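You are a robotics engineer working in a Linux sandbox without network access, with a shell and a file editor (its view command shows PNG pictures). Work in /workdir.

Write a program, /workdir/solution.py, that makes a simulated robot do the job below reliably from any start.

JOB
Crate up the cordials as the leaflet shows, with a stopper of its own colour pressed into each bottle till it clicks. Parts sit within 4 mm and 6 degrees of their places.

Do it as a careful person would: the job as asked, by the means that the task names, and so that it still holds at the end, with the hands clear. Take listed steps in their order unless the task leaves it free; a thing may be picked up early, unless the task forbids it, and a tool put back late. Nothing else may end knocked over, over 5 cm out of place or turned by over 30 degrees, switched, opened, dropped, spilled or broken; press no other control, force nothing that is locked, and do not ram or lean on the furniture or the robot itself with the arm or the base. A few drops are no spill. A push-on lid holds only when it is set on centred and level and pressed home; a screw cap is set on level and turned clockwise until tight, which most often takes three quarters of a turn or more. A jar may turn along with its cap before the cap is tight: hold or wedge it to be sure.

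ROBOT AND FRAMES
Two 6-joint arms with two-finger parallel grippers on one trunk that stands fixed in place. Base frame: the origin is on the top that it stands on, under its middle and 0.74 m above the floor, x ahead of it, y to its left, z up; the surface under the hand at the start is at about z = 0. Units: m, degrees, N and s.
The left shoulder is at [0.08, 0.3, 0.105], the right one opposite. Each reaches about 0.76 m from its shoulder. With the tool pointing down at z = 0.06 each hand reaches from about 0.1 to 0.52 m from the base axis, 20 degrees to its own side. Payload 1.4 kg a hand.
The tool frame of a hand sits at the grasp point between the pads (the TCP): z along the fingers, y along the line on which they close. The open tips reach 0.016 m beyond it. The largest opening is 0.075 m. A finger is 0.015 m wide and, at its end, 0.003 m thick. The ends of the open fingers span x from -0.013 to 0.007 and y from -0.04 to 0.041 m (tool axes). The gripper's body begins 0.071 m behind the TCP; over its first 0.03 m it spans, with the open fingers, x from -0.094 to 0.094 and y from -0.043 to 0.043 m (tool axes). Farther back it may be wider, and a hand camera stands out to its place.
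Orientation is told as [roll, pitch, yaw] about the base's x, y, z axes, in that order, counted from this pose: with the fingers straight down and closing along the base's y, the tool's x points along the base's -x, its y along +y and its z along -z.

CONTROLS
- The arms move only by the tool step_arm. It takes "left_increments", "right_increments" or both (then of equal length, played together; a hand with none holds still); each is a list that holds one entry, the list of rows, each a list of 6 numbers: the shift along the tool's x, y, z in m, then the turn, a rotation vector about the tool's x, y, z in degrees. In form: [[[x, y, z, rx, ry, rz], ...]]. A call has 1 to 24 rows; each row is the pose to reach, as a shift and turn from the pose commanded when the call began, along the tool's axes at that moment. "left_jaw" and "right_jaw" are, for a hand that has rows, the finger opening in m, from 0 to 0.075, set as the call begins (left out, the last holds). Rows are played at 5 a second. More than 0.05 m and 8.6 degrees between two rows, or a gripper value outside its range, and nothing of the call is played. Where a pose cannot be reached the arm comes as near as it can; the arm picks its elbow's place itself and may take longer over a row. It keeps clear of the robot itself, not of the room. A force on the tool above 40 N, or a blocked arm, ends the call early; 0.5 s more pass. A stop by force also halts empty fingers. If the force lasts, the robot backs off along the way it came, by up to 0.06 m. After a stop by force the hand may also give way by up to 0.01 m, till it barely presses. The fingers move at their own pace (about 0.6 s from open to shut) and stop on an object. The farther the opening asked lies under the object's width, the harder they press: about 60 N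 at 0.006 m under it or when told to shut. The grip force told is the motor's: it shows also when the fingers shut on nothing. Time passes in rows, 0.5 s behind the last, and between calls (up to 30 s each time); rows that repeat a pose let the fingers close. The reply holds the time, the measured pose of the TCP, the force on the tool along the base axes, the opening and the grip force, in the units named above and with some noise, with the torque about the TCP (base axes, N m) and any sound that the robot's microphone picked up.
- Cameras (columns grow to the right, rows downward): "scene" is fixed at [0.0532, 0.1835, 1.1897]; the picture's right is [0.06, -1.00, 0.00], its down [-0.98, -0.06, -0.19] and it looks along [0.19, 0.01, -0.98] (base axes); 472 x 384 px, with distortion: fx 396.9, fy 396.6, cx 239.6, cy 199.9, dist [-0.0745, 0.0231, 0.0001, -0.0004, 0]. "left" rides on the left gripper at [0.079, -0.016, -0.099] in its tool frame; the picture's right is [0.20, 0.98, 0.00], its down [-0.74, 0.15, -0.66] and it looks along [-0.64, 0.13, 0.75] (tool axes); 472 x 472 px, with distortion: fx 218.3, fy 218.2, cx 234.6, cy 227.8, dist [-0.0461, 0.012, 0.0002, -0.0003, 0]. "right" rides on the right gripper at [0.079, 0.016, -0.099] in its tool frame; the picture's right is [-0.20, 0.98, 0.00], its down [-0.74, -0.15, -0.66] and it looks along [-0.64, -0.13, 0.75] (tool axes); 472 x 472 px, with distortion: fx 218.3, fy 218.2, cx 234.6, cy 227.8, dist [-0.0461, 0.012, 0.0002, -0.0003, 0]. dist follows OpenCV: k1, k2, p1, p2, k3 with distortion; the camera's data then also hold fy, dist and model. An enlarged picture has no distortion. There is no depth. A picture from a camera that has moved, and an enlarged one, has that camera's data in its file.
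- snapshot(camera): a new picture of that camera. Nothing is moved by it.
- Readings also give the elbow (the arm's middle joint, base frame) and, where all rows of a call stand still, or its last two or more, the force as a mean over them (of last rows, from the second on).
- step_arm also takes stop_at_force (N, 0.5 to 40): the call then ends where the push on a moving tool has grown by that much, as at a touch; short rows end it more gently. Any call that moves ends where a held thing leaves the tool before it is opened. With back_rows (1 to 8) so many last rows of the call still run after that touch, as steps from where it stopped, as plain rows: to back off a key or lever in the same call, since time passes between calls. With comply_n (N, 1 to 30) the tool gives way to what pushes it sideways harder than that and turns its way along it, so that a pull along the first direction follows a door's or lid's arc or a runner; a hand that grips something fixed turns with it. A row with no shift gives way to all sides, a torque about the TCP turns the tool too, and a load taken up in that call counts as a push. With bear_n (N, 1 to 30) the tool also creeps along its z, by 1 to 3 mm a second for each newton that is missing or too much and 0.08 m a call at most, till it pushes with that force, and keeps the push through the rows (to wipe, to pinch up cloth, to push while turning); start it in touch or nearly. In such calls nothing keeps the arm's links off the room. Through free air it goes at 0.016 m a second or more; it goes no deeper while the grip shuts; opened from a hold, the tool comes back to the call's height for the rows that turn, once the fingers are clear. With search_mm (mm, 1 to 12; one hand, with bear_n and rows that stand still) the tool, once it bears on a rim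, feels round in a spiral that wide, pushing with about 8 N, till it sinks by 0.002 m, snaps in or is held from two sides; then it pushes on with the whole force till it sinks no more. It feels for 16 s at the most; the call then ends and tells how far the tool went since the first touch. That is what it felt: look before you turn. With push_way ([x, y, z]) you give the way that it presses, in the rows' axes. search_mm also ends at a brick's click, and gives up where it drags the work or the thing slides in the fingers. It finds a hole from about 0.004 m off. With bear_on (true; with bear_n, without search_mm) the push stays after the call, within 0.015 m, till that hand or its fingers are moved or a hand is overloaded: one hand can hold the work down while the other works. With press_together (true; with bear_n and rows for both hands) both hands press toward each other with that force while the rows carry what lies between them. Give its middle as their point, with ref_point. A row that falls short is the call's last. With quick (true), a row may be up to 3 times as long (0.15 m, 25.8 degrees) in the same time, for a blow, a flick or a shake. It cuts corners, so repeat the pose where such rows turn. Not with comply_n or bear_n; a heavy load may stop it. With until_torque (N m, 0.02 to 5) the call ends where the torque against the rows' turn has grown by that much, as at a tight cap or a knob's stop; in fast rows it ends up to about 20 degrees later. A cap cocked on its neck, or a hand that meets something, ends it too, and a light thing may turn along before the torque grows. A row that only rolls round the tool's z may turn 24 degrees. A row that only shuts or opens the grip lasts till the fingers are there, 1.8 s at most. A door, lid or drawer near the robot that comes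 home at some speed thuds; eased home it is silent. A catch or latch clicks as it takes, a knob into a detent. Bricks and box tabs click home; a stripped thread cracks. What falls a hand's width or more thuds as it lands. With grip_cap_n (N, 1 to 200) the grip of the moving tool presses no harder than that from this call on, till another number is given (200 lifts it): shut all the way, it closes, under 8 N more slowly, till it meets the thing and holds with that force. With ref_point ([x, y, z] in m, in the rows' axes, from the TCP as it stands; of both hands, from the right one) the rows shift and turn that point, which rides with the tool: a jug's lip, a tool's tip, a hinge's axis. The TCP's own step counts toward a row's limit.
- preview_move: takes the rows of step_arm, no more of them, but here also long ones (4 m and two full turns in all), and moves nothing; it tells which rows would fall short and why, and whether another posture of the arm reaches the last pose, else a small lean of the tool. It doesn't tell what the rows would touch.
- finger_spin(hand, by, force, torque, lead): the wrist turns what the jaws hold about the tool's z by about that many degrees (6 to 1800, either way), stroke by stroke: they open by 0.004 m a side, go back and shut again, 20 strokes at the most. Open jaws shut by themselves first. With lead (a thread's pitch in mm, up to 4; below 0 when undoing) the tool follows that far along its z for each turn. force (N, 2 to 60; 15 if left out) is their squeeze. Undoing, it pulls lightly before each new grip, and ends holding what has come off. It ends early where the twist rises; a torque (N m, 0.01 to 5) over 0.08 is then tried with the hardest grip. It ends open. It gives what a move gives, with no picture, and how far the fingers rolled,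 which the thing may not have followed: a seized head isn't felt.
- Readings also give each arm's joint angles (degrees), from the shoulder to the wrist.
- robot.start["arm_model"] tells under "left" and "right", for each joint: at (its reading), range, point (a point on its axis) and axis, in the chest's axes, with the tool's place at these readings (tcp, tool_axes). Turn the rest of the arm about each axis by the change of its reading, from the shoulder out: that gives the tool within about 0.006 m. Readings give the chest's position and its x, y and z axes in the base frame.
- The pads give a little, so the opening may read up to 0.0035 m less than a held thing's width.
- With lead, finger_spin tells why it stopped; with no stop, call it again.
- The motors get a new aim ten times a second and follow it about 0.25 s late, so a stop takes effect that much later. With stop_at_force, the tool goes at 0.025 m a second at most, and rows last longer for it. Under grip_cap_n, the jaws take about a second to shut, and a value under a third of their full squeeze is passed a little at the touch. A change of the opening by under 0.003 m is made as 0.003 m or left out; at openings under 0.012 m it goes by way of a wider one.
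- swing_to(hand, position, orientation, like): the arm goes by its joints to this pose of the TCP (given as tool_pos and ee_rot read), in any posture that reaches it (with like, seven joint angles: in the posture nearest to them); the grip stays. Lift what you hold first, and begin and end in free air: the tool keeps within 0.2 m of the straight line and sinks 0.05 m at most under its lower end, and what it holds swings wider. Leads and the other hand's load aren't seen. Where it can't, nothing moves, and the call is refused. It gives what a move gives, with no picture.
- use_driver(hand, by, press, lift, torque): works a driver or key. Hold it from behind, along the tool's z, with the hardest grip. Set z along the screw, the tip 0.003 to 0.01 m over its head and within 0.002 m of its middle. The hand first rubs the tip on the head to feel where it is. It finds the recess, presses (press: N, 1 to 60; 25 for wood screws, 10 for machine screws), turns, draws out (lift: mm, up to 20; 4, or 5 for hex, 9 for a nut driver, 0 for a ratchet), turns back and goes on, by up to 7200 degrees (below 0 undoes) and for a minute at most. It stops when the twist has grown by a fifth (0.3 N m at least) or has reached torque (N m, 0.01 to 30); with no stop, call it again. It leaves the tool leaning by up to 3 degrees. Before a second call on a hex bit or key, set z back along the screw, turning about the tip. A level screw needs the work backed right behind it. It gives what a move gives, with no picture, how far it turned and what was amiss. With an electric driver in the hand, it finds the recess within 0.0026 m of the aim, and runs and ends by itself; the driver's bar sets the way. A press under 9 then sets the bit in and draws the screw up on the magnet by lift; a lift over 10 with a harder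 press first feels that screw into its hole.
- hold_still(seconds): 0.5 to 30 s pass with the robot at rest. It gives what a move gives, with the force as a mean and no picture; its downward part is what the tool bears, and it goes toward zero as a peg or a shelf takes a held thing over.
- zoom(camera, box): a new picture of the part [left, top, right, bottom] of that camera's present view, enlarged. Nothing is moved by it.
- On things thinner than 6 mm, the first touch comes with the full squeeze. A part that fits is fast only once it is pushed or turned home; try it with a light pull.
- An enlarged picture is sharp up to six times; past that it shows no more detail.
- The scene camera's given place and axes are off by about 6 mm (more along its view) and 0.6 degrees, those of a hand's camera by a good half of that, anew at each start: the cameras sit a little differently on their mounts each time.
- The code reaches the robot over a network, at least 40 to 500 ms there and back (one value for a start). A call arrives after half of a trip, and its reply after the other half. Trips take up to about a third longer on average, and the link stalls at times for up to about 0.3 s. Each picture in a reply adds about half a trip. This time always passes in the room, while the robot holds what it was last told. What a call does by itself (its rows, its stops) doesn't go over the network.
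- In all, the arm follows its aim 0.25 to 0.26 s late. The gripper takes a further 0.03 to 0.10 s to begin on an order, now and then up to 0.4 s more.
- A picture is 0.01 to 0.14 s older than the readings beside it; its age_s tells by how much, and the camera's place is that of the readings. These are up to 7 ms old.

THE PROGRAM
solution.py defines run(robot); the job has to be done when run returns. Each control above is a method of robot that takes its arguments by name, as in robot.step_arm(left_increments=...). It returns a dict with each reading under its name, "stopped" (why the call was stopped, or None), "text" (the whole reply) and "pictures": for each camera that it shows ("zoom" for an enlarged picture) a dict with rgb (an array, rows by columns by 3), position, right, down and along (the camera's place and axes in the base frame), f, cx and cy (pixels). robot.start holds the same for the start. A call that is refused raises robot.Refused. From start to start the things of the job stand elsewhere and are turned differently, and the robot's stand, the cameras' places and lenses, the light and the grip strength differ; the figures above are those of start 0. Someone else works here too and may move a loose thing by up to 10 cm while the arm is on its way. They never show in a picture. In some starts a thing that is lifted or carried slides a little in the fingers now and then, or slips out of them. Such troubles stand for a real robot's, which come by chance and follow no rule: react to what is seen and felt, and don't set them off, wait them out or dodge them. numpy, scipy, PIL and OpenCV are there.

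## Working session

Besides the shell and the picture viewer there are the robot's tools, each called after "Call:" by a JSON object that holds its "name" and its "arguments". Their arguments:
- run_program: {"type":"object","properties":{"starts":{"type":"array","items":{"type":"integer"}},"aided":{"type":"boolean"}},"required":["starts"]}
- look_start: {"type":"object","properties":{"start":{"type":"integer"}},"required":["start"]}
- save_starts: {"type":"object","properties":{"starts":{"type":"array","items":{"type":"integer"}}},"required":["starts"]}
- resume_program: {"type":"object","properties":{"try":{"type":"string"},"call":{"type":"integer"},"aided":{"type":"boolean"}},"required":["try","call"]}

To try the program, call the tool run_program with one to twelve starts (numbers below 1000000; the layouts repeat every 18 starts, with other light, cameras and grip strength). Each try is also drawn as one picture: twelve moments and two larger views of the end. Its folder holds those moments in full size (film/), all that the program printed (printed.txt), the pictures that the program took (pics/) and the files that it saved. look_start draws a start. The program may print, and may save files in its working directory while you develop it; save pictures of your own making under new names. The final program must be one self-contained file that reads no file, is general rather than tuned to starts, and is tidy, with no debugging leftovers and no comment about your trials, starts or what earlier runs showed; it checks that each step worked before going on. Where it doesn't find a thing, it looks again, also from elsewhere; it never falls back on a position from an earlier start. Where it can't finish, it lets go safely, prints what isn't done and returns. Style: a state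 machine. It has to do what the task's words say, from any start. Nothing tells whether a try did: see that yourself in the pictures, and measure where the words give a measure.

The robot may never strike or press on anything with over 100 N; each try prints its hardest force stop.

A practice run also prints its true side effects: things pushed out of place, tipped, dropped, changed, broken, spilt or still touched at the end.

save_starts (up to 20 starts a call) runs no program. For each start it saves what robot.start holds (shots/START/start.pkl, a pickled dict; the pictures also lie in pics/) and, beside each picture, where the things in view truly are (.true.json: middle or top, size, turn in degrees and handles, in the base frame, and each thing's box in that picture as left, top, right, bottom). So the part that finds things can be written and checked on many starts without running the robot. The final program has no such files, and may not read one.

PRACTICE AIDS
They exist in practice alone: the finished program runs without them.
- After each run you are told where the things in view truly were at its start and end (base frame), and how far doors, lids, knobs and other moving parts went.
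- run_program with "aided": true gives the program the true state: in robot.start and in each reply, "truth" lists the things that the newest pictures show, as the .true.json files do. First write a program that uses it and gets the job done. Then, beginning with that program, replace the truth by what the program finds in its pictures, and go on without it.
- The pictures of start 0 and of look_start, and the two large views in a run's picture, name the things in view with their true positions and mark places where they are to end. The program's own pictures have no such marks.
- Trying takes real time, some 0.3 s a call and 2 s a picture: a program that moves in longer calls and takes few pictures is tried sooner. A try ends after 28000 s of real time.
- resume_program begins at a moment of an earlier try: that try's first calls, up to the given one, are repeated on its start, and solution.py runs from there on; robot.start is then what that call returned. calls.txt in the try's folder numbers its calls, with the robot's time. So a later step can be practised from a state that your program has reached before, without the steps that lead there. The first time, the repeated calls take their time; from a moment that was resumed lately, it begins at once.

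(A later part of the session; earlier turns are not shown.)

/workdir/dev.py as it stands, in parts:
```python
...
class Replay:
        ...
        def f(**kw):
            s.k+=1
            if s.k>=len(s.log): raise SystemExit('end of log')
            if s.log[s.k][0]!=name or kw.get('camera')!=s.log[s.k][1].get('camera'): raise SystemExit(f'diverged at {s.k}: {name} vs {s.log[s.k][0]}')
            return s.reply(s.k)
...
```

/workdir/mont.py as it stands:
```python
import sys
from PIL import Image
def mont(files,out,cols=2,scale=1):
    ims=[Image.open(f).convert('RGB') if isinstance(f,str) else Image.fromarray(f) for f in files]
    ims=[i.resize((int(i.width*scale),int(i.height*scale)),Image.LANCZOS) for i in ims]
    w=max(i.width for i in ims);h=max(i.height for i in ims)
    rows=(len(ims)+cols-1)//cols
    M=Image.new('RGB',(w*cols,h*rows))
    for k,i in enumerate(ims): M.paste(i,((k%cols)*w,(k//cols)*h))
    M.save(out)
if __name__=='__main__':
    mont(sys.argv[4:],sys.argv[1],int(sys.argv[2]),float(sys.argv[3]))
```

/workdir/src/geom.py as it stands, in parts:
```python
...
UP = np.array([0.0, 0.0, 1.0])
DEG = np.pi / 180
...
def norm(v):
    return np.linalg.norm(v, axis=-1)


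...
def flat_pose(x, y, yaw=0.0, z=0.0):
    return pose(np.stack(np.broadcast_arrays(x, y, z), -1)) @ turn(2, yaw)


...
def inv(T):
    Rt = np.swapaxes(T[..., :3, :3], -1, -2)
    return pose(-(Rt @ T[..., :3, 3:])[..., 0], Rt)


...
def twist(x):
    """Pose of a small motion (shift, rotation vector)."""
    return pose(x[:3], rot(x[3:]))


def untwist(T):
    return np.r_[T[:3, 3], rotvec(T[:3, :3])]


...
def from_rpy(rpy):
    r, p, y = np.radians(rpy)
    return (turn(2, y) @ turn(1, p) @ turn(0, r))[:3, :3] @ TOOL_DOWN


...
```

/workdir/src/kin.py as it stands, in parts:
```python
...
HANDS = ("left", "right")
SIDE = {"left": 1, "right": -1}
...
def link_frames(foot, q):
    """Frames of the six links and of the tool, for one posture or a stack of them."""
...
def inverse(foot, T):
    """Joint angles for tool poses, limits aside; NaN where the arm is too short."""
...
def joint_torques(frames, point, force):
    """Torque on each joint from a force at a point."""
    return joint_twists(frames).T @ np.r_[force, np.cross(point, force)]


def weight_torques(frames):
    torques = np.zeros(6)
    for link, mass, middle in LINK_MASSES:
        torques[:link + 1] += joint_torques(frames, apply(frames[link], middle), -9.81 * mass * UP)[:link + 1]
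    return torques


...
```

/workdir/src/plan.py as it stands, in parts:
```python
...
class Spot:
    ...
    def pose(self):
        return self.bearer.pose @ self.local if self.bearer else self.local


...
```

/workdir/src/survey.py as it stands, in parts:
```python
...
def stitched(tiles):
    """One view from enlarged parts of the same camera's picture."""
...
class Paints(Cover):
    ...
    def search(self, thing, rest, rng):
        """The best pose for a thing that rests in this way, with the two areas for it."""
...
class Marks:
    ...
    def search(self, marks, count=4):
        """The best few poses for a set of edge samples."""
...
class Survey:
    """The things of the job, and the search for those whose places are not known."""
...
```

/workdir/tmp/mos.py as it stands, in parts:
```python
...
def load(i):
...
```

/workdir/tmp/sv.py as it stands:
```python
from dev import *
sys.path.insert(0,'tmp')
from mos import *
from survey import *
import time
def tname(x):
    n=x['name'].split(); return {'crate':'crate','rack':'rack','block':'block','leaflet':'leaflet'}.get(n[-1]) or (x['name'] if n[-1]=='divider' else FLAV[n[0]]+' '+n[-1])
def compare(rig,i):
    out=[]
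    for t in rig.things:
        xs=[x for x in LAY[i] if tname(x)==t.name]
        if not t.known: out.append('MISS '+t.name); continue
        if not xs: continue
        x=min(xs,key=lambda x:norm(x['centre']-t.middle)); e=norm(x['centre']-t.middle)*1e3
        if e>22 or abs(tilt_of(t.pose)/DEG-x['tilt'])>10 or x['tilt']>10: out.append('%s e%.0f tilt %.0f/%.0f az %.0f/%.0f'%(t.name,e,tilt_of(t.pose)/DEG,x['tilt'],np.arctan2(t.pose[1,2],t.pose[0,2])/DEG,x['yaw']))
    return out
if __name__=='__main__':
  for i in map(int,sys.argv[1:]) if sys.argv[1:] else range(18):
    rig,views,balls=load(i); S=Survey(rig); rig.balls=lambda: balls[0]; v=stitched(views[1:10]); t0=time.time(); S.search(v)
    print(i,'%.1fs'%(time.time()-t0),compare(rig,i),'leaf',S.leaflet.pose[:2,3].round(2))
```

```bash
cd /workdir; L=runs/015_start11/log.txt; f(){ awk -v a=$1 -v b=$2 '$1>=a && $1<=b' $L | grep -v verdict | cut -c1-5,12-150 | sed 's/  */ /g; s/glide . //'; }; f 192 239; echo; f 345 390 | grep -v fit
```

```text
 192 go left [-23. 11. -17. -11. -22. -46.] miss [-1. 0.2 1. ] bias [-0.1 0. -0.2 0.1 0.4 0.1]
 193 go left [-62. 48. -68. -26. 1. 3.] miss [1.2 1.6 4.2] bias [-0. -0. 0.1 -0.2 0.1 0. ]
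 194 go left [-63. 41. -47. -38. 1. 3.] miss [-0.5 -1.6 -4.6] bias [ 0.1 -0.1 -0.2 0.1 0. -0.1]
 194 GRASP
 195 fit left bottle n110 s0.51 err[ 0.1 0.8 -0.6] tilt 0.0/0
 196 fit scene bottle n28 s0.59 err[-0.6 0.7 -0.6] tilt 0.0/0
 197 miss [-0.6 0.8 -3.5] push 0.0 F [-2. 4. -4.] jaw 56.0 tilt 0.7
 198 miss [ 0.9 0.4 -1.8] push 0.0 F [ 4. -6. 2.] jaw 56.0 tilt 0.5
 199 fit left bottle n117 s0.52 err[-0.6 0.6 -0.6] tilt 0.1/0
 200 miss [ 1.3 0.3 -1.1] push 0.0 F [ 2. -5. 2.] jaw 56.0 tilt 0.3
 201 miss [-0.9 0.9 -1.3] push 0.0 F [ 2. -2. -0.] jaw 56.0 tilt 0.3
 202 miss [-1.2 -0. 0.2] push 0.0 F [-2. 2. -2.] jaw 56.0 tilt 0.3
 203 miss [0.5 0.8 1.2] push 0.0 F [ 1. -1. -0.] jaw 56.0 tilt 0.1
 204 miss [ 1.1 -0.4 4.2] push 0.0 F [-2. 4. -2.] jaw 56.0 tilt 0.5
 205 CARRY
 206 miss [-2.5 4.6 -1.8] h 14.9 push 0.0 F [-4. 7. -8.] jaw 26.0 tilt 0.9
 207 fit left bottle n121 s0.58 err[-0.8 0.7 -0.1] tilt 1.7/1 miss [-152.9 -291. 15.7]
 209 go left [-27. 17. -28. -33. 2. 3.] miss [-1. -0.8 -6. ] bias [ 0.2 -0.7 0.3 -1.1 -0.3 -0.2]
 209 LOWER
 210 fit left bottle n120 s0.58 err[ 0.9 0. -0.4] tilt 1.2/1 miss [-4.1 1.4 97.4]
 211 fit right bottle n66 s0.64 err[ 0.6 -0.3 -0.1] tilt 1.1/1 | crate n97 s0.73 err[ 1.1 -0. -0.3] tilt 0.1/0 miss [-3.8 1.4 97.6]
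 212 fit scene crate n87 s0.80 err[ 0.9 0.3 -0.3] tilt 0.1/0 miss [-3.8 1.4 97.6]
 213 miss [-2.8 0.8 -2.9] h 89.1 push 0.0 F [ 4. -2. -0.] jaw 26.0 tilt 0.8
 214 miss [-2.1 2.4 -2.9] h 89.1 push 0.0 F [ 4. -2. 0.] jaw 26.0 tilt 0.7
 215 miss [-0.2 0.6 0.2] h 92.2 push 0.0 F [-0. 0. -5.] jaw 26.0 tilt 0.1
 216 fit left bottle n120 s0.58 err[ 0.4 0.4 -0. ] tilt 0.1/1 miss [-0.2 1. 91.8]
 217 fit right bottle n65 s0.65 err[0.5 0.1 0.1] tilt 0.2/1 | crate n94 s0.77 err[ 0.7 0. -0.4] tilt 0.1/0 miss [ 0.1 1. 91.8]
 218 fit scene crate n87 s0.80 err[ 0.7 0.2 -0.4] tilt 0.1/0 miss [ 0.1 1. 91.8]
 219 miss [-0.9 0.7 -0.1] h 91.9 push 0.0 F [-4. 2. -6.] jaw 26.0 tilt 0.2
 220 miss [0.1 1. 0.7] h 92.7 push 0.0 F [ 1. -1. -4.] jaw 26.0 tilt 0.2
 221 miss [0. 1.2 0.6] h 92.6 push 0.0 F [-2. 3. -5.] jaw 26.0 tilt 0.2
 222 miss [-1. -1.5 0.9] h 92.9 push 0.0 F [-2. 1. -4.] jaw 26.0 tilt 0.4
 223 miss [-0.6 -0.3 0.9] h 92.9 push 0.0 F [-3. 1. -6.] jaw 26.0 tilt 0.2
 224 miss [ 1.1 0.2 -0.7] h 87.3 push 0.0 F [ 3. -2. -1.] jaw 26.0 tilt 0.2
 225 miss [-0.3 -0.7 -2. ] h 81.2 push 0.0 F [ 4. -2. -0.] jaw 26.0 tilt 0.3
 226 miss [-0.3 -1.6 -1.9] h 75.4 push 0.0 F [ 5. -4. 0.] jaw 26.0 tilt 0.3
 227 miss [ 1. 0.2 -1. ] h 65.0 push 0.0 F [ 4. -2. -0.] jaw 26.0 tilt 0.1
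 228 miss [1.7 0.5 1.3] h 62.3 push 0.0 F [ 4. -1. -1.] jaw 26.0 tilt 0.2
 229 miss [ 0. -0.9 0.1] h 58.4 push 0.0 F [ 3. -2. -1.] jaw 26.0 tilt 0.3
 230 miss [ 0.4 -0.6 -0.4] h 40.0 push 0.0 F [ 4. -2. -2.] jaw 26.0 tilt 0.2
 231 miss [-0.3 -1.2 -1.8] h 20.2 push 0.0 F [ 4. -2. -1.] jaw 26.0 tilt 0.4
 232 miss [-0.3 -0.7 -0.9] h 1.4 push 0.0 F [ 4. -2. -1.] jaw 26.0 tilt 0.3
 233 miss [ 1. -1.2 2. ] h -0.7 push 0.0 F [ 4. -2. 0.] jaw 26.0 tilt 0.2
 234 miss [ 3. -1.3 3.4] h -1.3 push 0.0 F [ 4. -2. 1.] jaw 26.0 tilt 0.5
 235 miss [ 2.2 -1.7 3.6] h -1.6 push 3.0 F [ 4. -1. 2.] jaw 26.0 tilt 0.5
 235 RELEASE
 236 miss [ 0.3 -0.7 0.6] h -1.0 push 0.0 F [ 1. -1. -3.] jaw 26.0 tilt 0.3
 238 miss [ 2.5 -1.9 7.9] push 0.0 F [-3. 1. -3.] jaw 56.0 tilt 1.8
 239 fit left bottle n94 s0.51 err[ 0.1 0.4 -0.5] tilt 0.8/0

 345 miss [-0.2 0.5 -0.4] push 0.0 F [-1. 3. 0.] jaw 55.7 tilt 0.2
 346 CARRY
 347 miss [ -4.8 7.1 -21.8] h -5.1 push 0.0 F [-2. 4. -6.] jaw 26.0 tilt 2.6
 351 go left [-13. -15. 32. -95. -21. -3.] miss [ 1.7 2.6 -5.5] bias [-0.1 -0. -0.4 -0.8 0.2 0.2]
 351 LOWER
 355 miss [-3.1 2.8 -5.2] h 86.8 push 0.0 F [ 3. 0. -2.] jaw 26.0 tilt 1.4
 356 miss [-3.8 -0.7 -3.6] h 88.4 push 0.0 F [ 2. -0. -2.] jaw 26.0 tilt 1.1
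 357 miss [-3.4 -0.3 -3.2] h 88.8 push 0.0 F [ 2. -1. -3.] jaw 26.0 tilt 0.9
 358 miss [-1.4 -0.3 -2.2] h 89.8 push 0.0 F [ 3. -2. -2.] jaw 26.0 tilt 0.5
 359 miss [-0.9 0.8 -2.3] h 89.7 push 0.0 F [ 1. -1. -2.] jaw 26.0 tilt 0.5
 363 miss [-0.6 0.2 -1.1] h 90.9 push 0.0 F [-1. -1. -5.] jaw 26.0 tilt 0.2
 364 miss [1.2 0.6 0.9] h 92.9 push 0.0 F [ 2. -1. -4.] jaw 26.0 tilt 0.4
 365 miss [-0.2 -0.6 0.5] h 92.5 push 0.0 F [-2. 0. -7.] jaw 26.0 tilt 0.1
 369 miss [-0.2 -1.5 0.9] h 92.9 push 0.0 F [-1. 0. -5.] jaw 26.0 tilt 0.4
 370 miss [0.8 0.3 1.2] h 93.2 push 0.0 F [-1. -1. -6.] jaw 26.0 tilt 0.2
 371 miss [0.8 1.5 0.3] h 92.3 push 0.0 F [ 1. 1. -3.] jaw 26.0 tilt 0.3
 372 miss [0.4 0.3 0.4] h 92.4 push 0.0 F [ 1. 1. -1.] jaw 26.0 tilt 0.1
 373 miss [-0.3 0.8 0.3] h 88.3 push 0.0 F [ 1. 0. -2.] jaw 26.0 tilt 0.1
 374 miss [-0.1 -0. 1.2] h 85.6 push 0.0 F [ 0. 2. -1.] jaw 26.0 tilt 0.1
 375 miss [-0.6 -0.8 1.5] h 83.1 push 0.0 F [ 1. 0. -1.] jaw 26.0 tilt 0.1
 376 miss [-0.5 -1.5 2.9] h 82.0 push 0.0 F [ 0. -1. -1.] jaw 26.0 tilt 0.3
 377 miss [ -8.3 3.3 -13.6] h 64.4 push 3.0 F [-0. -1. 0.] jaw 26.0 tilt 2.4
 378 miss [-1. 0.4 2. ] h 62.3 push 0.0 F [-0. -1. -2.] jaw 26.0 tilt 0.2
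 379 miss [-0.3 -1.1 2.9] h 61.2 push 0.0 F [ 0. -1. -1.] jaw 26.0 tilt 0.3
 380 miss [ -8.5 1.8 -12.9] h 44.3 push 3.0 F [ 1. -0. -0.] jaw 25.8 tilt 2.4
 381 miss [-0.4 0.2 2.6] h 28.9 push 0.0 F [ 0. -1. -1.] jaw 25.8 tilt 0.1
 382 miss [-10. 3.1 -11.7] h 13.2 push 3.0 F [ 0. -2. -1.] jaw 25.8 tilt 2.4
 383 miss [-0.5 1.2 1.2] h 3.2 push 0.0 F [ 1. -0. -4.] jaw 25.8 tilt 0.6
 384 miss [-0.8 0.2 1. ] h 0.2 push 0.0 F [-1. 1. -1.] jaw 25.8 tilt 0.4
 385 miss [-0.2 -0.2 3.7] h -0.1 push 0.0 F [-1. -0. -0.] jaw 25.8 tilt 0.4
 386 miss [ 0.3 -1.3 3.2] h -0.9 push 3.0 F [-0. -0. 3.] jaw 25.8 tilt 0.5
 386 RELEASE
 387 miss [0.7 0. 0.8] h -0.2 push 0.0 F [ 0. -2. -2.] jaw 25.8 tilt 0.2
 389 miss [ 1.5 -0.9 9.3] push 0.0 F [-1. 0. -3.] jaw 55.7 tilt 2.2
```

```bash
cd /workdir; cat > tmp/lag.py <<'E'
from dev import *
from rig import *
def data(run,hand):
    R=Replay(run); foot=flat_pose(.06,.3*SIDE[hand]); P=lambda r:pose(r[hand+'_tool_pos'],from_rpy(r[hand+'_ee_rot']))
    aimT=P(R.start); q0=inverse(foot,aimT); out=[]
    for k,(n,kw,r) in enumerate(R.log):
        if k==0 or isinstance(r,str) or 'left_tool_pos' not in r: continue
        q=inverse(foot,P(r))
        if n=='swing_to' and kw['hand']==hand: aimT=pose(kw['position'],from_rpy(kw['orientation']))
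        elif hand+'_increments' in kw:
            rows=kw[hand+'_increments'][0]; a0=inverse(foot,aimT); A=[inverse(foot,aimT@twist(np.r_[x[:3],np.array(x[3:])*DEG])) for x in rows]
            x=np.array(rows[-1]); aimT=aimT@twist(np.r_[x[:3],x[3:]*DEG])
            fr=link_frames(foot,q); lever=joint_torques(fr,fr[6,:3,3],UP)
            if not r['stopped'] and len(rows)>1 and rows[-1]==rows[-2]: out.append(dict(k=k,lag=(A[-1]-q)/DEG,move=(q-q0)/DEG,dAim=(A[-1]-a0)/DEG,jaw=r[hand+'_grip_width'],F=r[hand+'_ft_force'][2],z=fr[6,2,3],lever=lever,n=len(rows),grav=weight_torques(fr)))
        q0=q
    return out
if __name__=='__main__':
  D=data(sys.argv[1],sys.argv[2]); np.set_printoptions(precision=2)
  free=[d for d in D if (d['jaw']<.006 or d['jaw']>.035 or .02<d['jaw']<.024) and abs(d['F'])<5]
  edges=[-99,-5,-1.5,-.5,-.15,-.04,.04,.15,.5,1.5,5,99]
  for j in range(6):
    m=np.array([d['move'][j] for d in free]); l=np.array([d['lag'][j] for d in free])
    print(j,' '.join('%5.2f±%.2f(%2d)'%(l[s].mean(),l[s].std(),s.sum()) if s.sum()>1 else ' '*14 for a,b in zip(edges,edges[1:]) for s in [(m>a)&(m<=b)]))
  B=[d for d in D if .025<d['jaw']<.027 and d['z']>.24]
  for j in (1,2,3):
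    X=np.array([[d['lever'][j],np.sign(d['move'][j])] for d in B if abs(d['move'][j])>.15]); y=np.array([d['lag'][j] for d in B if abs(d['move'][j])>.15])
    c=np.linalg.lstsq(X,y,rcond=None)[0]; print(j,len(y),'m*g/K deg/m',c,'mass',c[0]*DEG*[80,80,80,10][j]/9.81,np.std(X@c-y))
E
./py tmp/lag.py 015_start11 left
```

```text
0 -0.13±0.18(15) -0.20±0.16( 3) -0.11±0.15( 5) -0.04±0.15(21) -0.05±0.14(26)  0.05±0.15(37)  0.10±0.13(46)  0.11±0.11(28)                                0.14±0.11( 4)
1 -0.32±0.13( 9) -0.36±0.38(11) -0.44±0.15(13) -0.52±0.22(16) -0.18±0.47(26) -0.12±0.48(41)  0.37±0.47(22)  0.64±0.25(12)  0.55±0.26(11)  0.42±0.30(13)  0.57±0.42(11)
2 -0.64±0.50(35) -0.42±0.41( 2) -0.35±0.29( 3) -0.31±0.50( 6) -0.25±0.44( 9)  0.13±0.42(15)  0.24±0.30(13)  0.43±0.47(16)  0.55±0.27(36)  0.58±0.22(19)  0.56±0.27(31)
3 -0.68±0.31(29) -0.70±0.31(17) -0.57±0.47(37) -0.50±0.36(25) -0.28±0.27( 5) -0.22±0.37(12) -0.12±0.41(13)  0.39±0.50( 7)  0.13±0.13( 5)  0.42±0.20( 6)  0.46±0.32(29)
4 -0.29±0.10( 4)                -0.11±0.17( 6) -0.23±0.16(36) -0.14±0.20(28) -0.06±0.25(41)  0.02±0.28(25)  0.16±0.24(24)  0.18±0.18( 7)  0.13±0.28( 3)  0.39±0.20(12)
5 -0.17±0.21( 6)  0.02±0.25( 3) -0.12±0.06( 4) -0.22±0.12(26) -0.17±0.20(47) -0.07±0.33(27)  0.19±0.25(19)  0.18±0.13(34)  0.05±0.14( 8)                 0.27±0.23(12)
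1 25 m*g/K deg/m [2.54 0.59] mass 0.361920467661285 0.31616830905310395
2 34 m*g/K deg/m [2.23 0.59] mass 0.31722591940380623 0.3584620654774662
3 42 m*g/K deg/m [24.34  0.46] mass 0.4329747193203233 0.33320100523473783
```

```bash
cd /workdir; cat > tmp/t.py <<'E'
from dev import *
from rig import *
R=Replay('015_start11'); np.set_printoptions(precision=1); seen=0
for hand in HANDS:
    foot=flat_pose(.06,.3*SIDE[hand]); P=lambda r:pose(r[hand+'_tool_pos'],from_rpy(r[hand+'_ee_rot'])); aimT=P(R.start); last=aimT; rows_=[]
    for k,(n,kw,r) in enumerate(R.log):
        if k==0 or isinstance(r,str) or 'left_tool_pos' not in r: continue
        if n=='swing_to' and kw['hand']==hand: aimT=pose(kw['position'],from_rpy(kw['orientation']))
        elif hand+'_increments' in kw:
            rows=kw[hand+'_increments'][0]; x=np.array(rows[-1]); aimT=aimT@twist(np.r_[x[:3],x[3:]*DEG])
            T=last if r['stopped'] else P(r); e=untwist(inv(T)@aimT)
            if norm(e[:3])>.05: rows_.append((round(norm(e[:3])*1e3),round(norm(e[3:])/DEG,1),'STOP' if r['stopped'] else 'ok',k,r['stopped'][15:17] if r['stopped'] else '',len(rows),round(r[hand+'_ft_force'][2])))
        last=P(r)
    rows_.sort(); print(hand,[x for x in rows_ if x[2]=='ok'][-5:],[x for x in rows_ if x[2]!='ok'][:6])
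print(R.log[562][2]['text'][-300:]); print([k for k in R.log[562][2]])
E
./py tmp/t.py; cat > tmp/t2.py <<'E'
import resource
from sv import *
print(resource.getrusage(0).ru_maxrss/1e3)
rig,views,balls=load(3); S=Survey(rig); rig.balls=lambda: balls[0]; v=stitched(views[1:10]); print(resource.getrusage(0).ru_maxrss/1e3); S.search(v); print(resource.getrusage(0).ru_maxrss/1e3)
E
./py tmp/t2.py; free -m; df -h /workdir | tail -1; du -sh runs/015_start11
```

```text
left [(142, np.float64(32.7), 'ok', 594, '', 5, 30), (152, np.float64(35.5), 'ok', 568, '', 5, 32), (154, np.float64(37.3), 'ok', 738, '', 6, 32), (155, np.float64(36.1), 'ok', 609, '', 5, 33), (155, np.float64(36.2), 'ok', 595, '', 5, 34)] [(137, np.float64(33.7), 'STOP', 884, '6 ', 6, 4), (139, np.float64(33.9), 'STOP', 898, '5 ', 6, 5), (139, np.float64(33.9), 'STOP', 912, '6 ', 6, 6), (140, np.float64(34.0), 'STOP', 926, '5 ', 5, 6), (153, np.float64(35.9), 'STOP', 655, '6 ', 6, 5), (154, np.float64(35.7), 'STOP', 668, '6 ', 6, 5)]
right [(157, np.float64(32.6), 'ok', 1262, '', 5, 27), (163, np.float64(35.1), 'ok', 1066, '', 6, 29), (170, np.float64(36.6), 'ok', 1250, '', 5, 28), (172, np.float64(36.5), 'ok', 1079, '', 5, 30), (174, np.float64(36.7), 'ok', 1275, '', 5, 30)] [(142, np.float64(29.9), 'STOP', 1114, '5 ', 5, 5), (153, np.float64(32.4), 'STOP', 1287, '5 ', 5, 7), (154, np.float64(33.0), 'STOP', 1092, '5 ', 5, 7), (157, np.float64(32.6), 'STOP', 1169, '5 ', 5, 6), (158, np.float64(32.8), 'STOP', 1192, '5 ', 5, 5), (158, np.float64(32.8), 'STOP', 1203, '5 ', 5, 5)]
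orce: 0.0
right_joint angles: [7.6, 14.0, 0.0, 54.6, 81.2, 52.4, -42.0]
right_elbow: [0.1429, -0.289, 0.3612]
left joints allow a turn about the tool's z of: [120.0, -120.0]
chest position: [-0.0, -0.0, 0.1049]
chest axes: [[1.0, 0.0, 0.0003], [0.0, 1.0, 0.0001], [-0.0003, -0.0001, 1.0]]
heard: snap
['stopped', 'text', 'time_s', 'left_tool_pos', 'left_ee_rot', 'left_ft_force', 'left_wrist_torque', 'left_grip_width', 'left_grasp_force', 'left_joint angles', 'left_elbow', 'right_tool_pos', 'right_ee_rot', 'right_ft_force', 'right_wrist_torque', 'right_grip_width', 'right_grasp_force', 'right_joint angles', 'right_elbow', "left joints allow a turn about the tool's z of", 'chest position', 'chest axes', 'heard', 'truth', 'pictures']
85.464
159.776
435.512
               total        used        free      shared  buff/cache   available
Mem:            3984         333        3575          13         298        3651
Swap:              0           0           0
/dev/vda        252G  2.1G   80G   3% /
95M	runs/015_start11
```

```bash
cd /workdir; grep -B1 STOPPED runs/015_start11/log.txt | grep -v '^--' | cut -c1-5,12-130 | sed 's/  */ /g; s/glide . //; s/(left hand).*was//; s/(right hand).*was//; s/; the comm.*//; s/STOPPED stopped in//' | paste - - | cut -c1-130 | head -24; cat > tmp/t.py <<'E'
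from dev import *
from rig import *
R=Replay('015_start11'); np.set_printoptions(precision=1)
for hand,ks in (('left',(567,568,569,883,884,784,785)),('right',(1065,1066,1067,1113,1114))):
    foot=flat_pose(.06,.3*SIDE[hand]); P=lambda r:pose(r[hand+'_tool_pos'],from_rpy(r[hand+'_ee_rot'])); aimT=P(R.start)
    for k,(n,kw,r) in enumerate(R.log):
        if k==0 or isinstance(r,str) or 'left_tool_pos' not in r: continue
        if n=='swing_to' and kw['hand']==hand: aimT=pose(kw['position'],from_rpy(kw['orientation']))
        elif hand+'_increments' in kw:
            rows=kw[hand+'_increments'][0]; x=np.array(rows[-1]); aimT=aimT@twist(np.r_[x[:3],x[3:]*DEG])
            if k in ks: print(k,'aim',inverse(foot,aimT)/DEG,'q',inverse(foot,P(r))/DEG,aimT[:3,3]*1e3,[round(norm(np.array(x[:3]))*1e3) for x in rows],r['time_s'],bool(r['stopped']))
E
./py tmp/t.py
```

```text
 568 miss [-1.5 1.6 3. ] h -12.4 push 30.0 F [-0. -1. 32.] jaw 28.8 tilt 0.2	 569  row 4  blocked
 581 miss [-1.5 0.7 3.4] h -11.9 push 27.0 F [-0. 0. 30.] jaw 28.8 tilt 0.3	 582  row 5  blocked
 595 miss [-0.6 1.3 3.5] h -12.7 push 30.0 F [ 2. -1. 34.] jaw 28.8 tilt 0.3	 596  row 3  blocked
 609 miss [-0.5 1.5 3.5] h -12.8 push 30.0 F [ 1. 0. 33.] jaw 28.8 tilt 0.4	 610  row 3  blocked
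 654 miss [-4.8 2.6 3.6] h -12.3 push 30.0 F [-2. -0. 29.] jaw 28.6 tilt 0.6	 655  row 6  blocked
 667 miss [-3.3 2.2 3.6] h -12.2 push 27.0 F [ 0. -1. 31.] jaw 28.3 tilt 0.5	 668  row 6  blocked
 679 miss [-2.6 1.5 3.4] h -12.4 push 27.0 F [-2. 0. 30.] jaw 28.3 tilt 0.3	 680  row 5  blocked
 692 miss [-1.8 1.4 3.6] h -12.2 push 27.0 F [-1. 0. 30.] jaw 28.3 tilt 0.3	 693  row 5  blocked
 883 miss [-4.9 2.6 3.4] h -10.1 push 30.0 F [-0. 1. 33.] jaw 28.3 tilt 0.5	 884  row 6  blocked
 897 miss [-4.1 2.7 3.6] h -10.5 push 30.0 F [ 1. -0. 36.] jaw 28.3 tilt 0.6	 898  row 5 (left hand): the force on the tool passed
 911 miss [-3.9 2.7 3.6] h -10.6 push 30.0 F [-3. 1. 33.] jaw 28.3 tilt 0.6	 912  row 6  blocked
 925 miss [-3.2 2.7 3.4] h -10.6 push 30.0 F [-4. 0. 30.] jaw 28.3 tilt 0.6	 926  row 5  blocked
1066 miss [-2.7 -1.9 2.7] h -14.5 push 27.0 F [-0. -1. 29.] jaw 29.1 tilt 0.4	1067  row 3  blocked
1079 miss [-1. -1.7 2.8] h -14.8 push 27.0 F [ 1. -0. 30.] jaw 29.1 tilt 0.2	1080  row 3  blocked
1091 miss [-0.3 -0.3 5.2] h -12.0 push 21.0 F [ 0. 1. 22.] jaw 29.1 tilt 0.6	1092  row 5  blocked
1104 miss [ 0.1 -0.5 3.6] h -14.7 push 24.0 F [-1. -1. 25.] jaw 29.1 tilt 0.2	1105  row 5  blocked
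1113 miss [0.3 0.1 3.8] h -8.3 push 18.0 F [ 0. 0. 20.] jaw 28.8 tilt 0.7	1114  row 5  blocked
1157 miss [-3.6 -1.9 2.9] h -15.7 push 27.0 F [-0. 2. 25.] jaw 28.6 tilt 0.3	1158  row 5  blocked
1168 miss [-2.7 -1.1 2.8] h -15.0 push 21.0 F [ 0. 0. 25.] jaw 28.6 tilt 0.4	1169  row 5  blocked
1180 miss [-1.9 -1.3 2.1] h -15.5 push 24.0 F [-1. -2. 26.] jaw 28.3 tilt 0.3	1181  row 5  blocked
1191 miss [-1.8 -0.7 4.3] h -13.5 push 21.0 F [ 0. 1. 23.] jaw 28.3 tilt 0.3	1192  row 5  blocked
1202 miss [-1.1 -0.7 4.2] h -12.8 push 21.0 F [ 0. 1. 23.] jaw 28.3 tilt 0.3	1203  row 5  blocked
1250 miss [-3.9 -2. 3.4] h -16.8 push 30.0 F [ 1. 1. 28.] jaw 28.6 tilt 0.4	1251  row 4  blocked
1262 miss [-3.1 -1.2 2.8] h -16.2 push 24.0 F [-0. -1. 27.] jaw 28.6 tilt 0.5	1263  row 5  blocked
567 aim [-27.1  27.   -7.1 -21.    3.5   2.2] q [-27.3  18.2 -14.8 -36.2   4.    2. ] [376.7 147.8  72.4] [13, 14, 14, 14, 14] 1120.1 False
568 aim [-27.1  27.9  -6.2 -19.2   3.5   2.2] q [-27.3  18.  -14.3 -36.7   4.    2. ] [365.8 153.2  65.2] [13, 13, 14, 14, 14] 1121.9 False
569 aim [-27.1  28.8  -5.1 -17.6   3.5   2.2] q [-27.3  17.1 -14.7 -38.    4.    2. ] [354.6 158.7  58.6] [13, 14, 14, 14, 14] 1123.4 True
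784 aim [-32.7  24.7  -7.2 -14.    5.    7.4] q [-33.   15.8 -14.8 -26.1   6.    7.2] [337.5 132.2  91.5] [10, 10, 11, 11, 11] 1510.3 False
785 aim [-32.7  25.5  -6.4 -12.8   5.    7.4] q [-33.   15.7 -14.6 -26.2   6.    7.3] [329.9 137.   85.7] [9, 10, 10, 11, 11] 1512.2 False
883 aim [-19.   24.9  -5.6 -15.9  -4.  -13.7] q [-18.8  15.4 -13.2 -29.2  -6.4 -14.1] [367.3 193.1  82.4] [12, 12, 12, 12, 12] 1702.4 False
884 aim [-19.   25.8  -4.7 -14.5  -3.7 -13.7] q [-18.7  14.4 -13.4 -30.4  -6.7 -13.9] [358.1 197.2  76.5] [12, 12, 11, 12, 12, 12] 1704.6 True
1065 aim [ 53.7  33.3 -15.6 -27.2  10.8  19.3] q [ 53.2  24.9 -21.9 -43.1  15.5  19.7] [292.4  44.9  64.9] [16, 17, 18, 19, 19] 2044.0 False
1066 aim [ 53.7  34.3 -14.4 -25.4  10.1  19.4] q [ 53.3  24.7 -21.4 -43.5  15.4  19.7] [285.6  32.4  53.1] [16, 16, 17, 18, 19, 19] 2046.0 False
1067 aim [ 53.4  35.3 -13.2 -23.6   9.6  19.5] q [ 53.1  23.8 -22.  -44.8  15.7  19.5] [280.3  18.7  42.8] [15, 16, 17, 18, 18, 18] 2047.3 True
1113 aim [ 53.2  31.6 -17.  -31.1  12.   19.5] q [ 53.2  24.6 -22.2 -43.6  15.6  19.9] [306.5  63.5  84.3] [3, 3, 4, 4, 4] 2132.6 False
1114 aim [ 53.2  32.6 -16.1 -28.2  11.5  19.4] q [ 53.1  24.4 -22.7 -44.5  15.8  19.7] [297.8  49.3  71.7] [17, 17, 21, 21, 21] 2134.8 True
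```

```bash
cd /workdir; ls; wc -l src/*.py; cat build.py; cat src/geom.py src/kin.py
```

```text
build.py
dev.py
log.txt
mont.py
pics
py
runs
shots
solution.py
src
start0
tmp
   159 src/belief.py
   131 src/geom.py
   212 src/job.py
   114 src/kin.py
    33 src/kin0.py
    17 src/lab.py
   181 src/look.py
   130 src/plan.py
   193 src/rig.py
   282 src/shapes.py
   137 src/space.py
   292 src/survey.py
   198 src/vision.py
  2079 total
import sys,re
mods=sys.argv[1].split(',') if len(sys.argv)>1 and sys.argv[1] else None
order='geom kin shapes belief vision space rig survey look plan job'.split()
files=[f'src/{m}.py' for m in (mods or order)]+sys.argv[2:]
out=''
for f in files:
    s=open(f).read()
    s=re.sub(r'^from (%s) import \*\n+'%'|'.join(order),'',s,flags=re.M)
    out+=('\n\n' if out else '')+s.strip('\n')+'\n'
open('solution.py','w').write(out); print(len(out.splitlines()),'lines')
import cv2
import numpy as np
from scipy import ndimage
from scipy.spatial import ConvexHull

# ---------------------------------------------------------------- geometry

UP = np.array([0.0, 0.0, 1.0])
DEG = np.pi / 180
TOOL_DOWN = np.diag([-1.0, 1.0, -1.0])


def norm(v):
    return np.linalg.norm(v, axis=-1)


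def unit(v):
    v = np.asarray(v, float)
    return v / np.maximum(norm(v)[..., None], 1e-12)


def wrap(angle, period=2 * np.pi):
    return (angle + period / 2) % period - period / 2


def skew(v):
    return np.array([[0, -v[2], v[1]], [v[2], 0, -v[0]], [-v[1], v[0], 0.0]])


def rot(v):
    """Rotation matrix of a rotation vector."""
    return cv2.Rodrigues(np.array(v, float))[0]


def rotvec(R):
    v = np.array([R[2, 1] - R[1, 2], R[0, 2] - R[2, 0], R[1, 0] - R[0, 1]]) / 2
    s, c = norm(v), (np.trace(R) - 1) / 2
    if c < -0.99:
        return cv2.Rodrigues(np.ascontiguousarray(R))[0].ravel()
    return v if s < 1e-9 else v * np.arctan2(s, c) / s


def pose(p=(0, 0, 0), R=np.eye(3)):
    """Homogeneous matrix; p and R may be stacks."""
    p, R = np.asarray(p, float), np.asarray(R, float)
    T = np.zeros(np.broadcast_shapes(p.shape[:-1], R.shape[:-2]) + (4, 4))
    T[..., :3, :3], T[..., :3, 3], T[..., 3, 3] = R, p, 1
    return T


def turn(axis, angle):
    """Pose (or stack of poses) turned about the axis with that number."""
    angle = np.asarray(angle, float)
    i, j = (axis + 1) % 3, (axis + 2) % 3
    T = np.zeros(angle.shape + (4, 4))
    T[..., axis, axis] = T[..., 3, 3] = 1
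    T[..., i, i] = T[..., j, j] = np.cos(angle)
    T[..., j, i] = np.sin(angle)
    T[..., i, j] = -T[..., j, i]
    return T


def flat_pose(x, y, yaw=0.0, z=0.0):
    return pose(np.stack(np.broadcast_arrays(x, y, z), -1)) @ turn(2, yaw)


def lifted(T, height):
    return pose(np.multiply.outer(height, UP)) @ T


def inv(T):
    Rt = np.swapaxes(T[..., :3, :3], -1, -2)
    return pose(-(Rt @ T[..., :3, 3:])[..., 0], Rt)


def apply(T, X):
    """Moves the points X by one pose, or by each of a stack of poses."""
    if T.ndim == 2:
        return np.asarray(X, float) @ T[:3, :3].T + T[:3, 3]
    return np.asarray(X, float) @ np.swapaxes(T[..., :3, :3], -1, -2) + T[..., None, :3, 3]


def twist(x):
    """Pose of a small motion (shift, rotation vector)."""
    return pose(x[:3], rot(x[3:]))


def untwist(T):
    return np.r_[T[:3, 3], rotvec(T[:3, :3])]


def adjoint(T):
    """Carries a small motion from the frame T into the frame that T is given in."""
    A = np.zeros((6, 6))
    A[:3, :3] = A[3:, 3:] = T[:3, :3]
    A[:3, 3:] = skew(T[:3, 3]) @ T[:3, :3]
    return A


def orthonormal(R):
    u, _, vt = np.linalg.svd(R)
    return u @ vt


def yaw_of(T):
    return np.arctan2(T[1, 0], T[0, 0])


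def tilt_of(T):
    return np.arccos(np.clip(T[..., 2, 2], -1, 1))


def from_rpy(rpy):
    r, p, y = np.radians(rpy)
    return (turn(2, y) @ turn(1, p) @ turn(0, r))[:3, :3] @ TOOL_DOWN


def to_rpy(R):
    M = R @ TOOL_DOWN
    angles = np.arctan2(M[2, 1], M[2, 2]), -np.arcsin(np.clip(M[2, 0], -1, 1)), np.arctan2(M[1, 0], M[0, 0])
    return [float(a / DEG) for a in angles]


def tool_pose(p, heading, lean):
    """Tool at p, its fingers leaning from straight down toward a heading and closing level."""
    return pose(p) @ turn(2, heading) @ turn(1, -np.asarray(lean)) @ pose(R=TOOL_DOWN)


def spread(shift, angle):
    """Six standard deviations from one (or three) for the shift and one (or three) for the turn."""
    return np.r_[np.ones(3) * shift, np.ones(3) * angle]
from geom import *

# ---------------------------------------------------------------- arm kinematics
# Joint angles are counted about the axes below, from the posture with the upper arm upright and the fingers down.

HANDS = ("left", "right")
SIDE = {"left": 1, "right": -1}
OTHER = {"left": "right", "right": "left"}
JOINT_AXES = (2, 1, 1, 1, 0, 2)
JOINT_PLACES = np.array([[0, 0, 0], [0.02, 0, 0.105], [0, 0, 0.264], [0.245, 0, 0.06], [0, 0, -0.074], [0, 0, 0]])
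WRIST_TO_TOOL = pose([-0.0439, 0, -0.1663], TOOL_DOWN)
READING_ZERO = np.array([0, 0, 90, 90, 90, 0])
READING_SIGN = {"left": np.array([-1, 1, 1, 1, 1, 1]), "right": np.array([1, 1, 1, 1, -1, -1])}
LOWEST = np.radians([-140, -88, -70, -150, -70, -118])
HIGHEST = np.radians([140, 118, 85, -2, 70, 118])
LINK_MASSES = ((1, 1.3, (0, 0, 0.13)), (2, 1.0, (0.12, 0, 0.03)), (3, 0.4, (0.04, 0, -0.074)), (5, 1.0, (0, 0, -0.065)))


def link_frames(foot, q):
    """Frames of the six links and of the tool, for one posture or a stack of them."""
    T, frames = foot, []
    for k, axis in enumerate(JOINT_AXES):
        link = turn(axis, q[..., k])
        link[..., :3, 3] = JOINT_PLACES[k]
        T = T @ link
        frames.append(T)
    return np.stack(frames + [T @ WRIST_TO_TOOL], -3)


def forward(foot, q):
    return link_frames(foot, q)[..., 6, :, :]


def inverse(foot, T):
    """Joint angles for tool poses, limits aside; NaN where the arm is too short."""
    W = inv(foot) @ T @ inv(WRIST_TO_TOOL)
    swivel = np.arctan2(W[..., 1, 3], W[..., 0, 3])
    W = turn(2, -swivel) @ W
    pitch = np.arctan2(W[..., 0, 2], W[..., 2, 2])
    drop, upper = -JOINT_PLACES[4, 2], JOINT_PLACES[2, 2]
    fore, crook = norm(JOINT_PLACES[3]), np.arctan2(JOINT_PLACES[3, 0], JOINT_PLACES[3, 2])
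    x = W[..., 0, 3] + drop * np.sin(pitch) - JOINT_PLACES[1, 0]
    z = W[..., 2, 3] + drop * np.cos(pitch) - JOINT_PLACES[1, 2]
    cosine = (x * x + z * z - upper ** 2 - fore ** 2) / (2 * upper * fore)
    bend = np.arccos(np.where(np.abs(cosine) < 0.99, cosine, np.nan))
    shoulder = np.arctan2(x, z) - np.arctan2(fore * np.sin(bend), upper + fore * np.cos(bend))
    elbow = bend - crook
    return np.stack([swivel, shoulder, elbow, wrap(pitch - shoulder - elbow + 1.5) - 1.5,
                     -np.arcsin(np.clip(W[..., 1, 2], -1, 1)), np.arctan2(W[..., 1, 0], W[..., 1, 1])], -1)


def stretch(q):
    """The angle that the elbow lacks of being straight."""
    return q[..., 2] + np.arctan2(JOINT_PLACES[3, 0], JOINT_PLACES[3, 2])


def joint_twists(frames):
    """Motion in the base frame (shift at the origin, turn) for each joint, as six columns."""
    axes = np.array([frames[k, :3, axis] for k, axis in enumerate(JOINT_AXES)])
    return np.r_[np.cross(frames[:6, :3, 3], axes).T, axes.T]


def joint_torques(frames, point, force):
    """Torque on each joint from a force at a point."""
    return joint_twists(frames).T @ np.r_[force, np.cross(point, force)]


def weight_torques(frames):
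    torques = np.zeros(6)
    for link, mass, middle in LINK_MASSES:
        torques[:link + 1] += joint_torques(frames, apply(frames[link], middle), -9.81 * mass * UP)[:link + 1]
    return torques


def ball_chain(a, b, radius, gap=1.2):
    a, b = np.array(a, float), np.array(b, float)
    return [(*p, radius) for p in np.linspace(a, b, int(np.ceil(norm(b - a) / radius / gap)) + 1)]


# The robot's body as balls (x, y, z, radius): for each link, for the hand in the tool's frame, for one shut finger.
LINK_BALLS = [np.array(balls) for balls in (
    ball_chain((0, 0, 0.04), (0.015, 0, 0.1), 0.052),
    ball_chain((0, 0, 0.04), (0, 0, 0.21), 0.042) + [(0, 0, 0.264, 0.056)],
    [(0.045, 0, 0.045, 0.056)] + ball_chain((0.09, 0, 0.06), (0.21, 0, 0.06), 0.036),
    [(0, 0, 0, 0.045), (0.05, 0, -0.025, 0.038), (0.062, 0, -0.074, 0.042)])]
PALM_BALLS = np.array(
    ball_chain((-0.044, 0, -0.1), (-0.044, 0, -0.175), 0.035) + [(-0.088, 0, -0.093, 0.022)]
    + [ball for y in (-0.031, -0.01, 0.01, 0.031) for ball in ball_chain((-0.08, y, -0.07), (-0.007, y, -0.07), 0.015)])
CAMERA_BALLS = np.array(ball_chain((-0.005, 0, -0.124), (0.065, -0.014, -0.114), 0.009, 1.6) + [(0.087, -0.018, -0.108, 0.02)])
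FINGER_BALLS = np.array([ball for z, r, x0, x1 in (
    (0.013, 0.003, -0.012, 0.006), (0.007, 0.0035, -0.016, 0.006), (0, 0.0045, -0.022, 0.007),
    (-0.008, 0.0055, -0.029, 0.008), (-0.018, 0.007, -0.039, 0.009), (-0.03, 0.0095, -0.058, 0.011),
    (-0.047, 0.014, -0.096, 0.013)) for ball in ball_chain((x0 + r, r, z), (x1 - r, r, z), r, 1.4)])
POLE_BALLS = np.array([(0, 0, 0.02, 0.055), (-0.11, 0, 0.66, 0.07)] + ball_chain((0, 0, 0.07), (-0.17, 0, 0.58), 0.03, 1.5))


def finger_balls(jaw):
    finger = FINGER_BALLS + [0, jaw / 2, 0, 0]
    return np.r_[finger, finger * [1, -1, 1, 1]]


def hand_balls(hand, jaw):
    return np.r_[PALM_BALLS, CAMERA_BALLS * [1, SIDE[hand], 1, 1], finger_balls(jaw)]


def moved_balls(T, balls):
    centres = apply(T, balls[:, :3])
    return np.concatenate([centres, np.broadcast_to(balls[:, 3:], centres.shape[:-1] + (1,))], -1)


def arm_balls(frames, on_tool):
    """Balls of the links and of what rides on the tool, for the frames of one posture or of a stack."""
    parts = [moved_balls(frames[..., k, :, :], balls) for k, balls in enumerate(LINK_BALLS)]
    return np.concatenate(parts + [moved_balls(frames[..., 6, :, :], on_tool)], -2)
```

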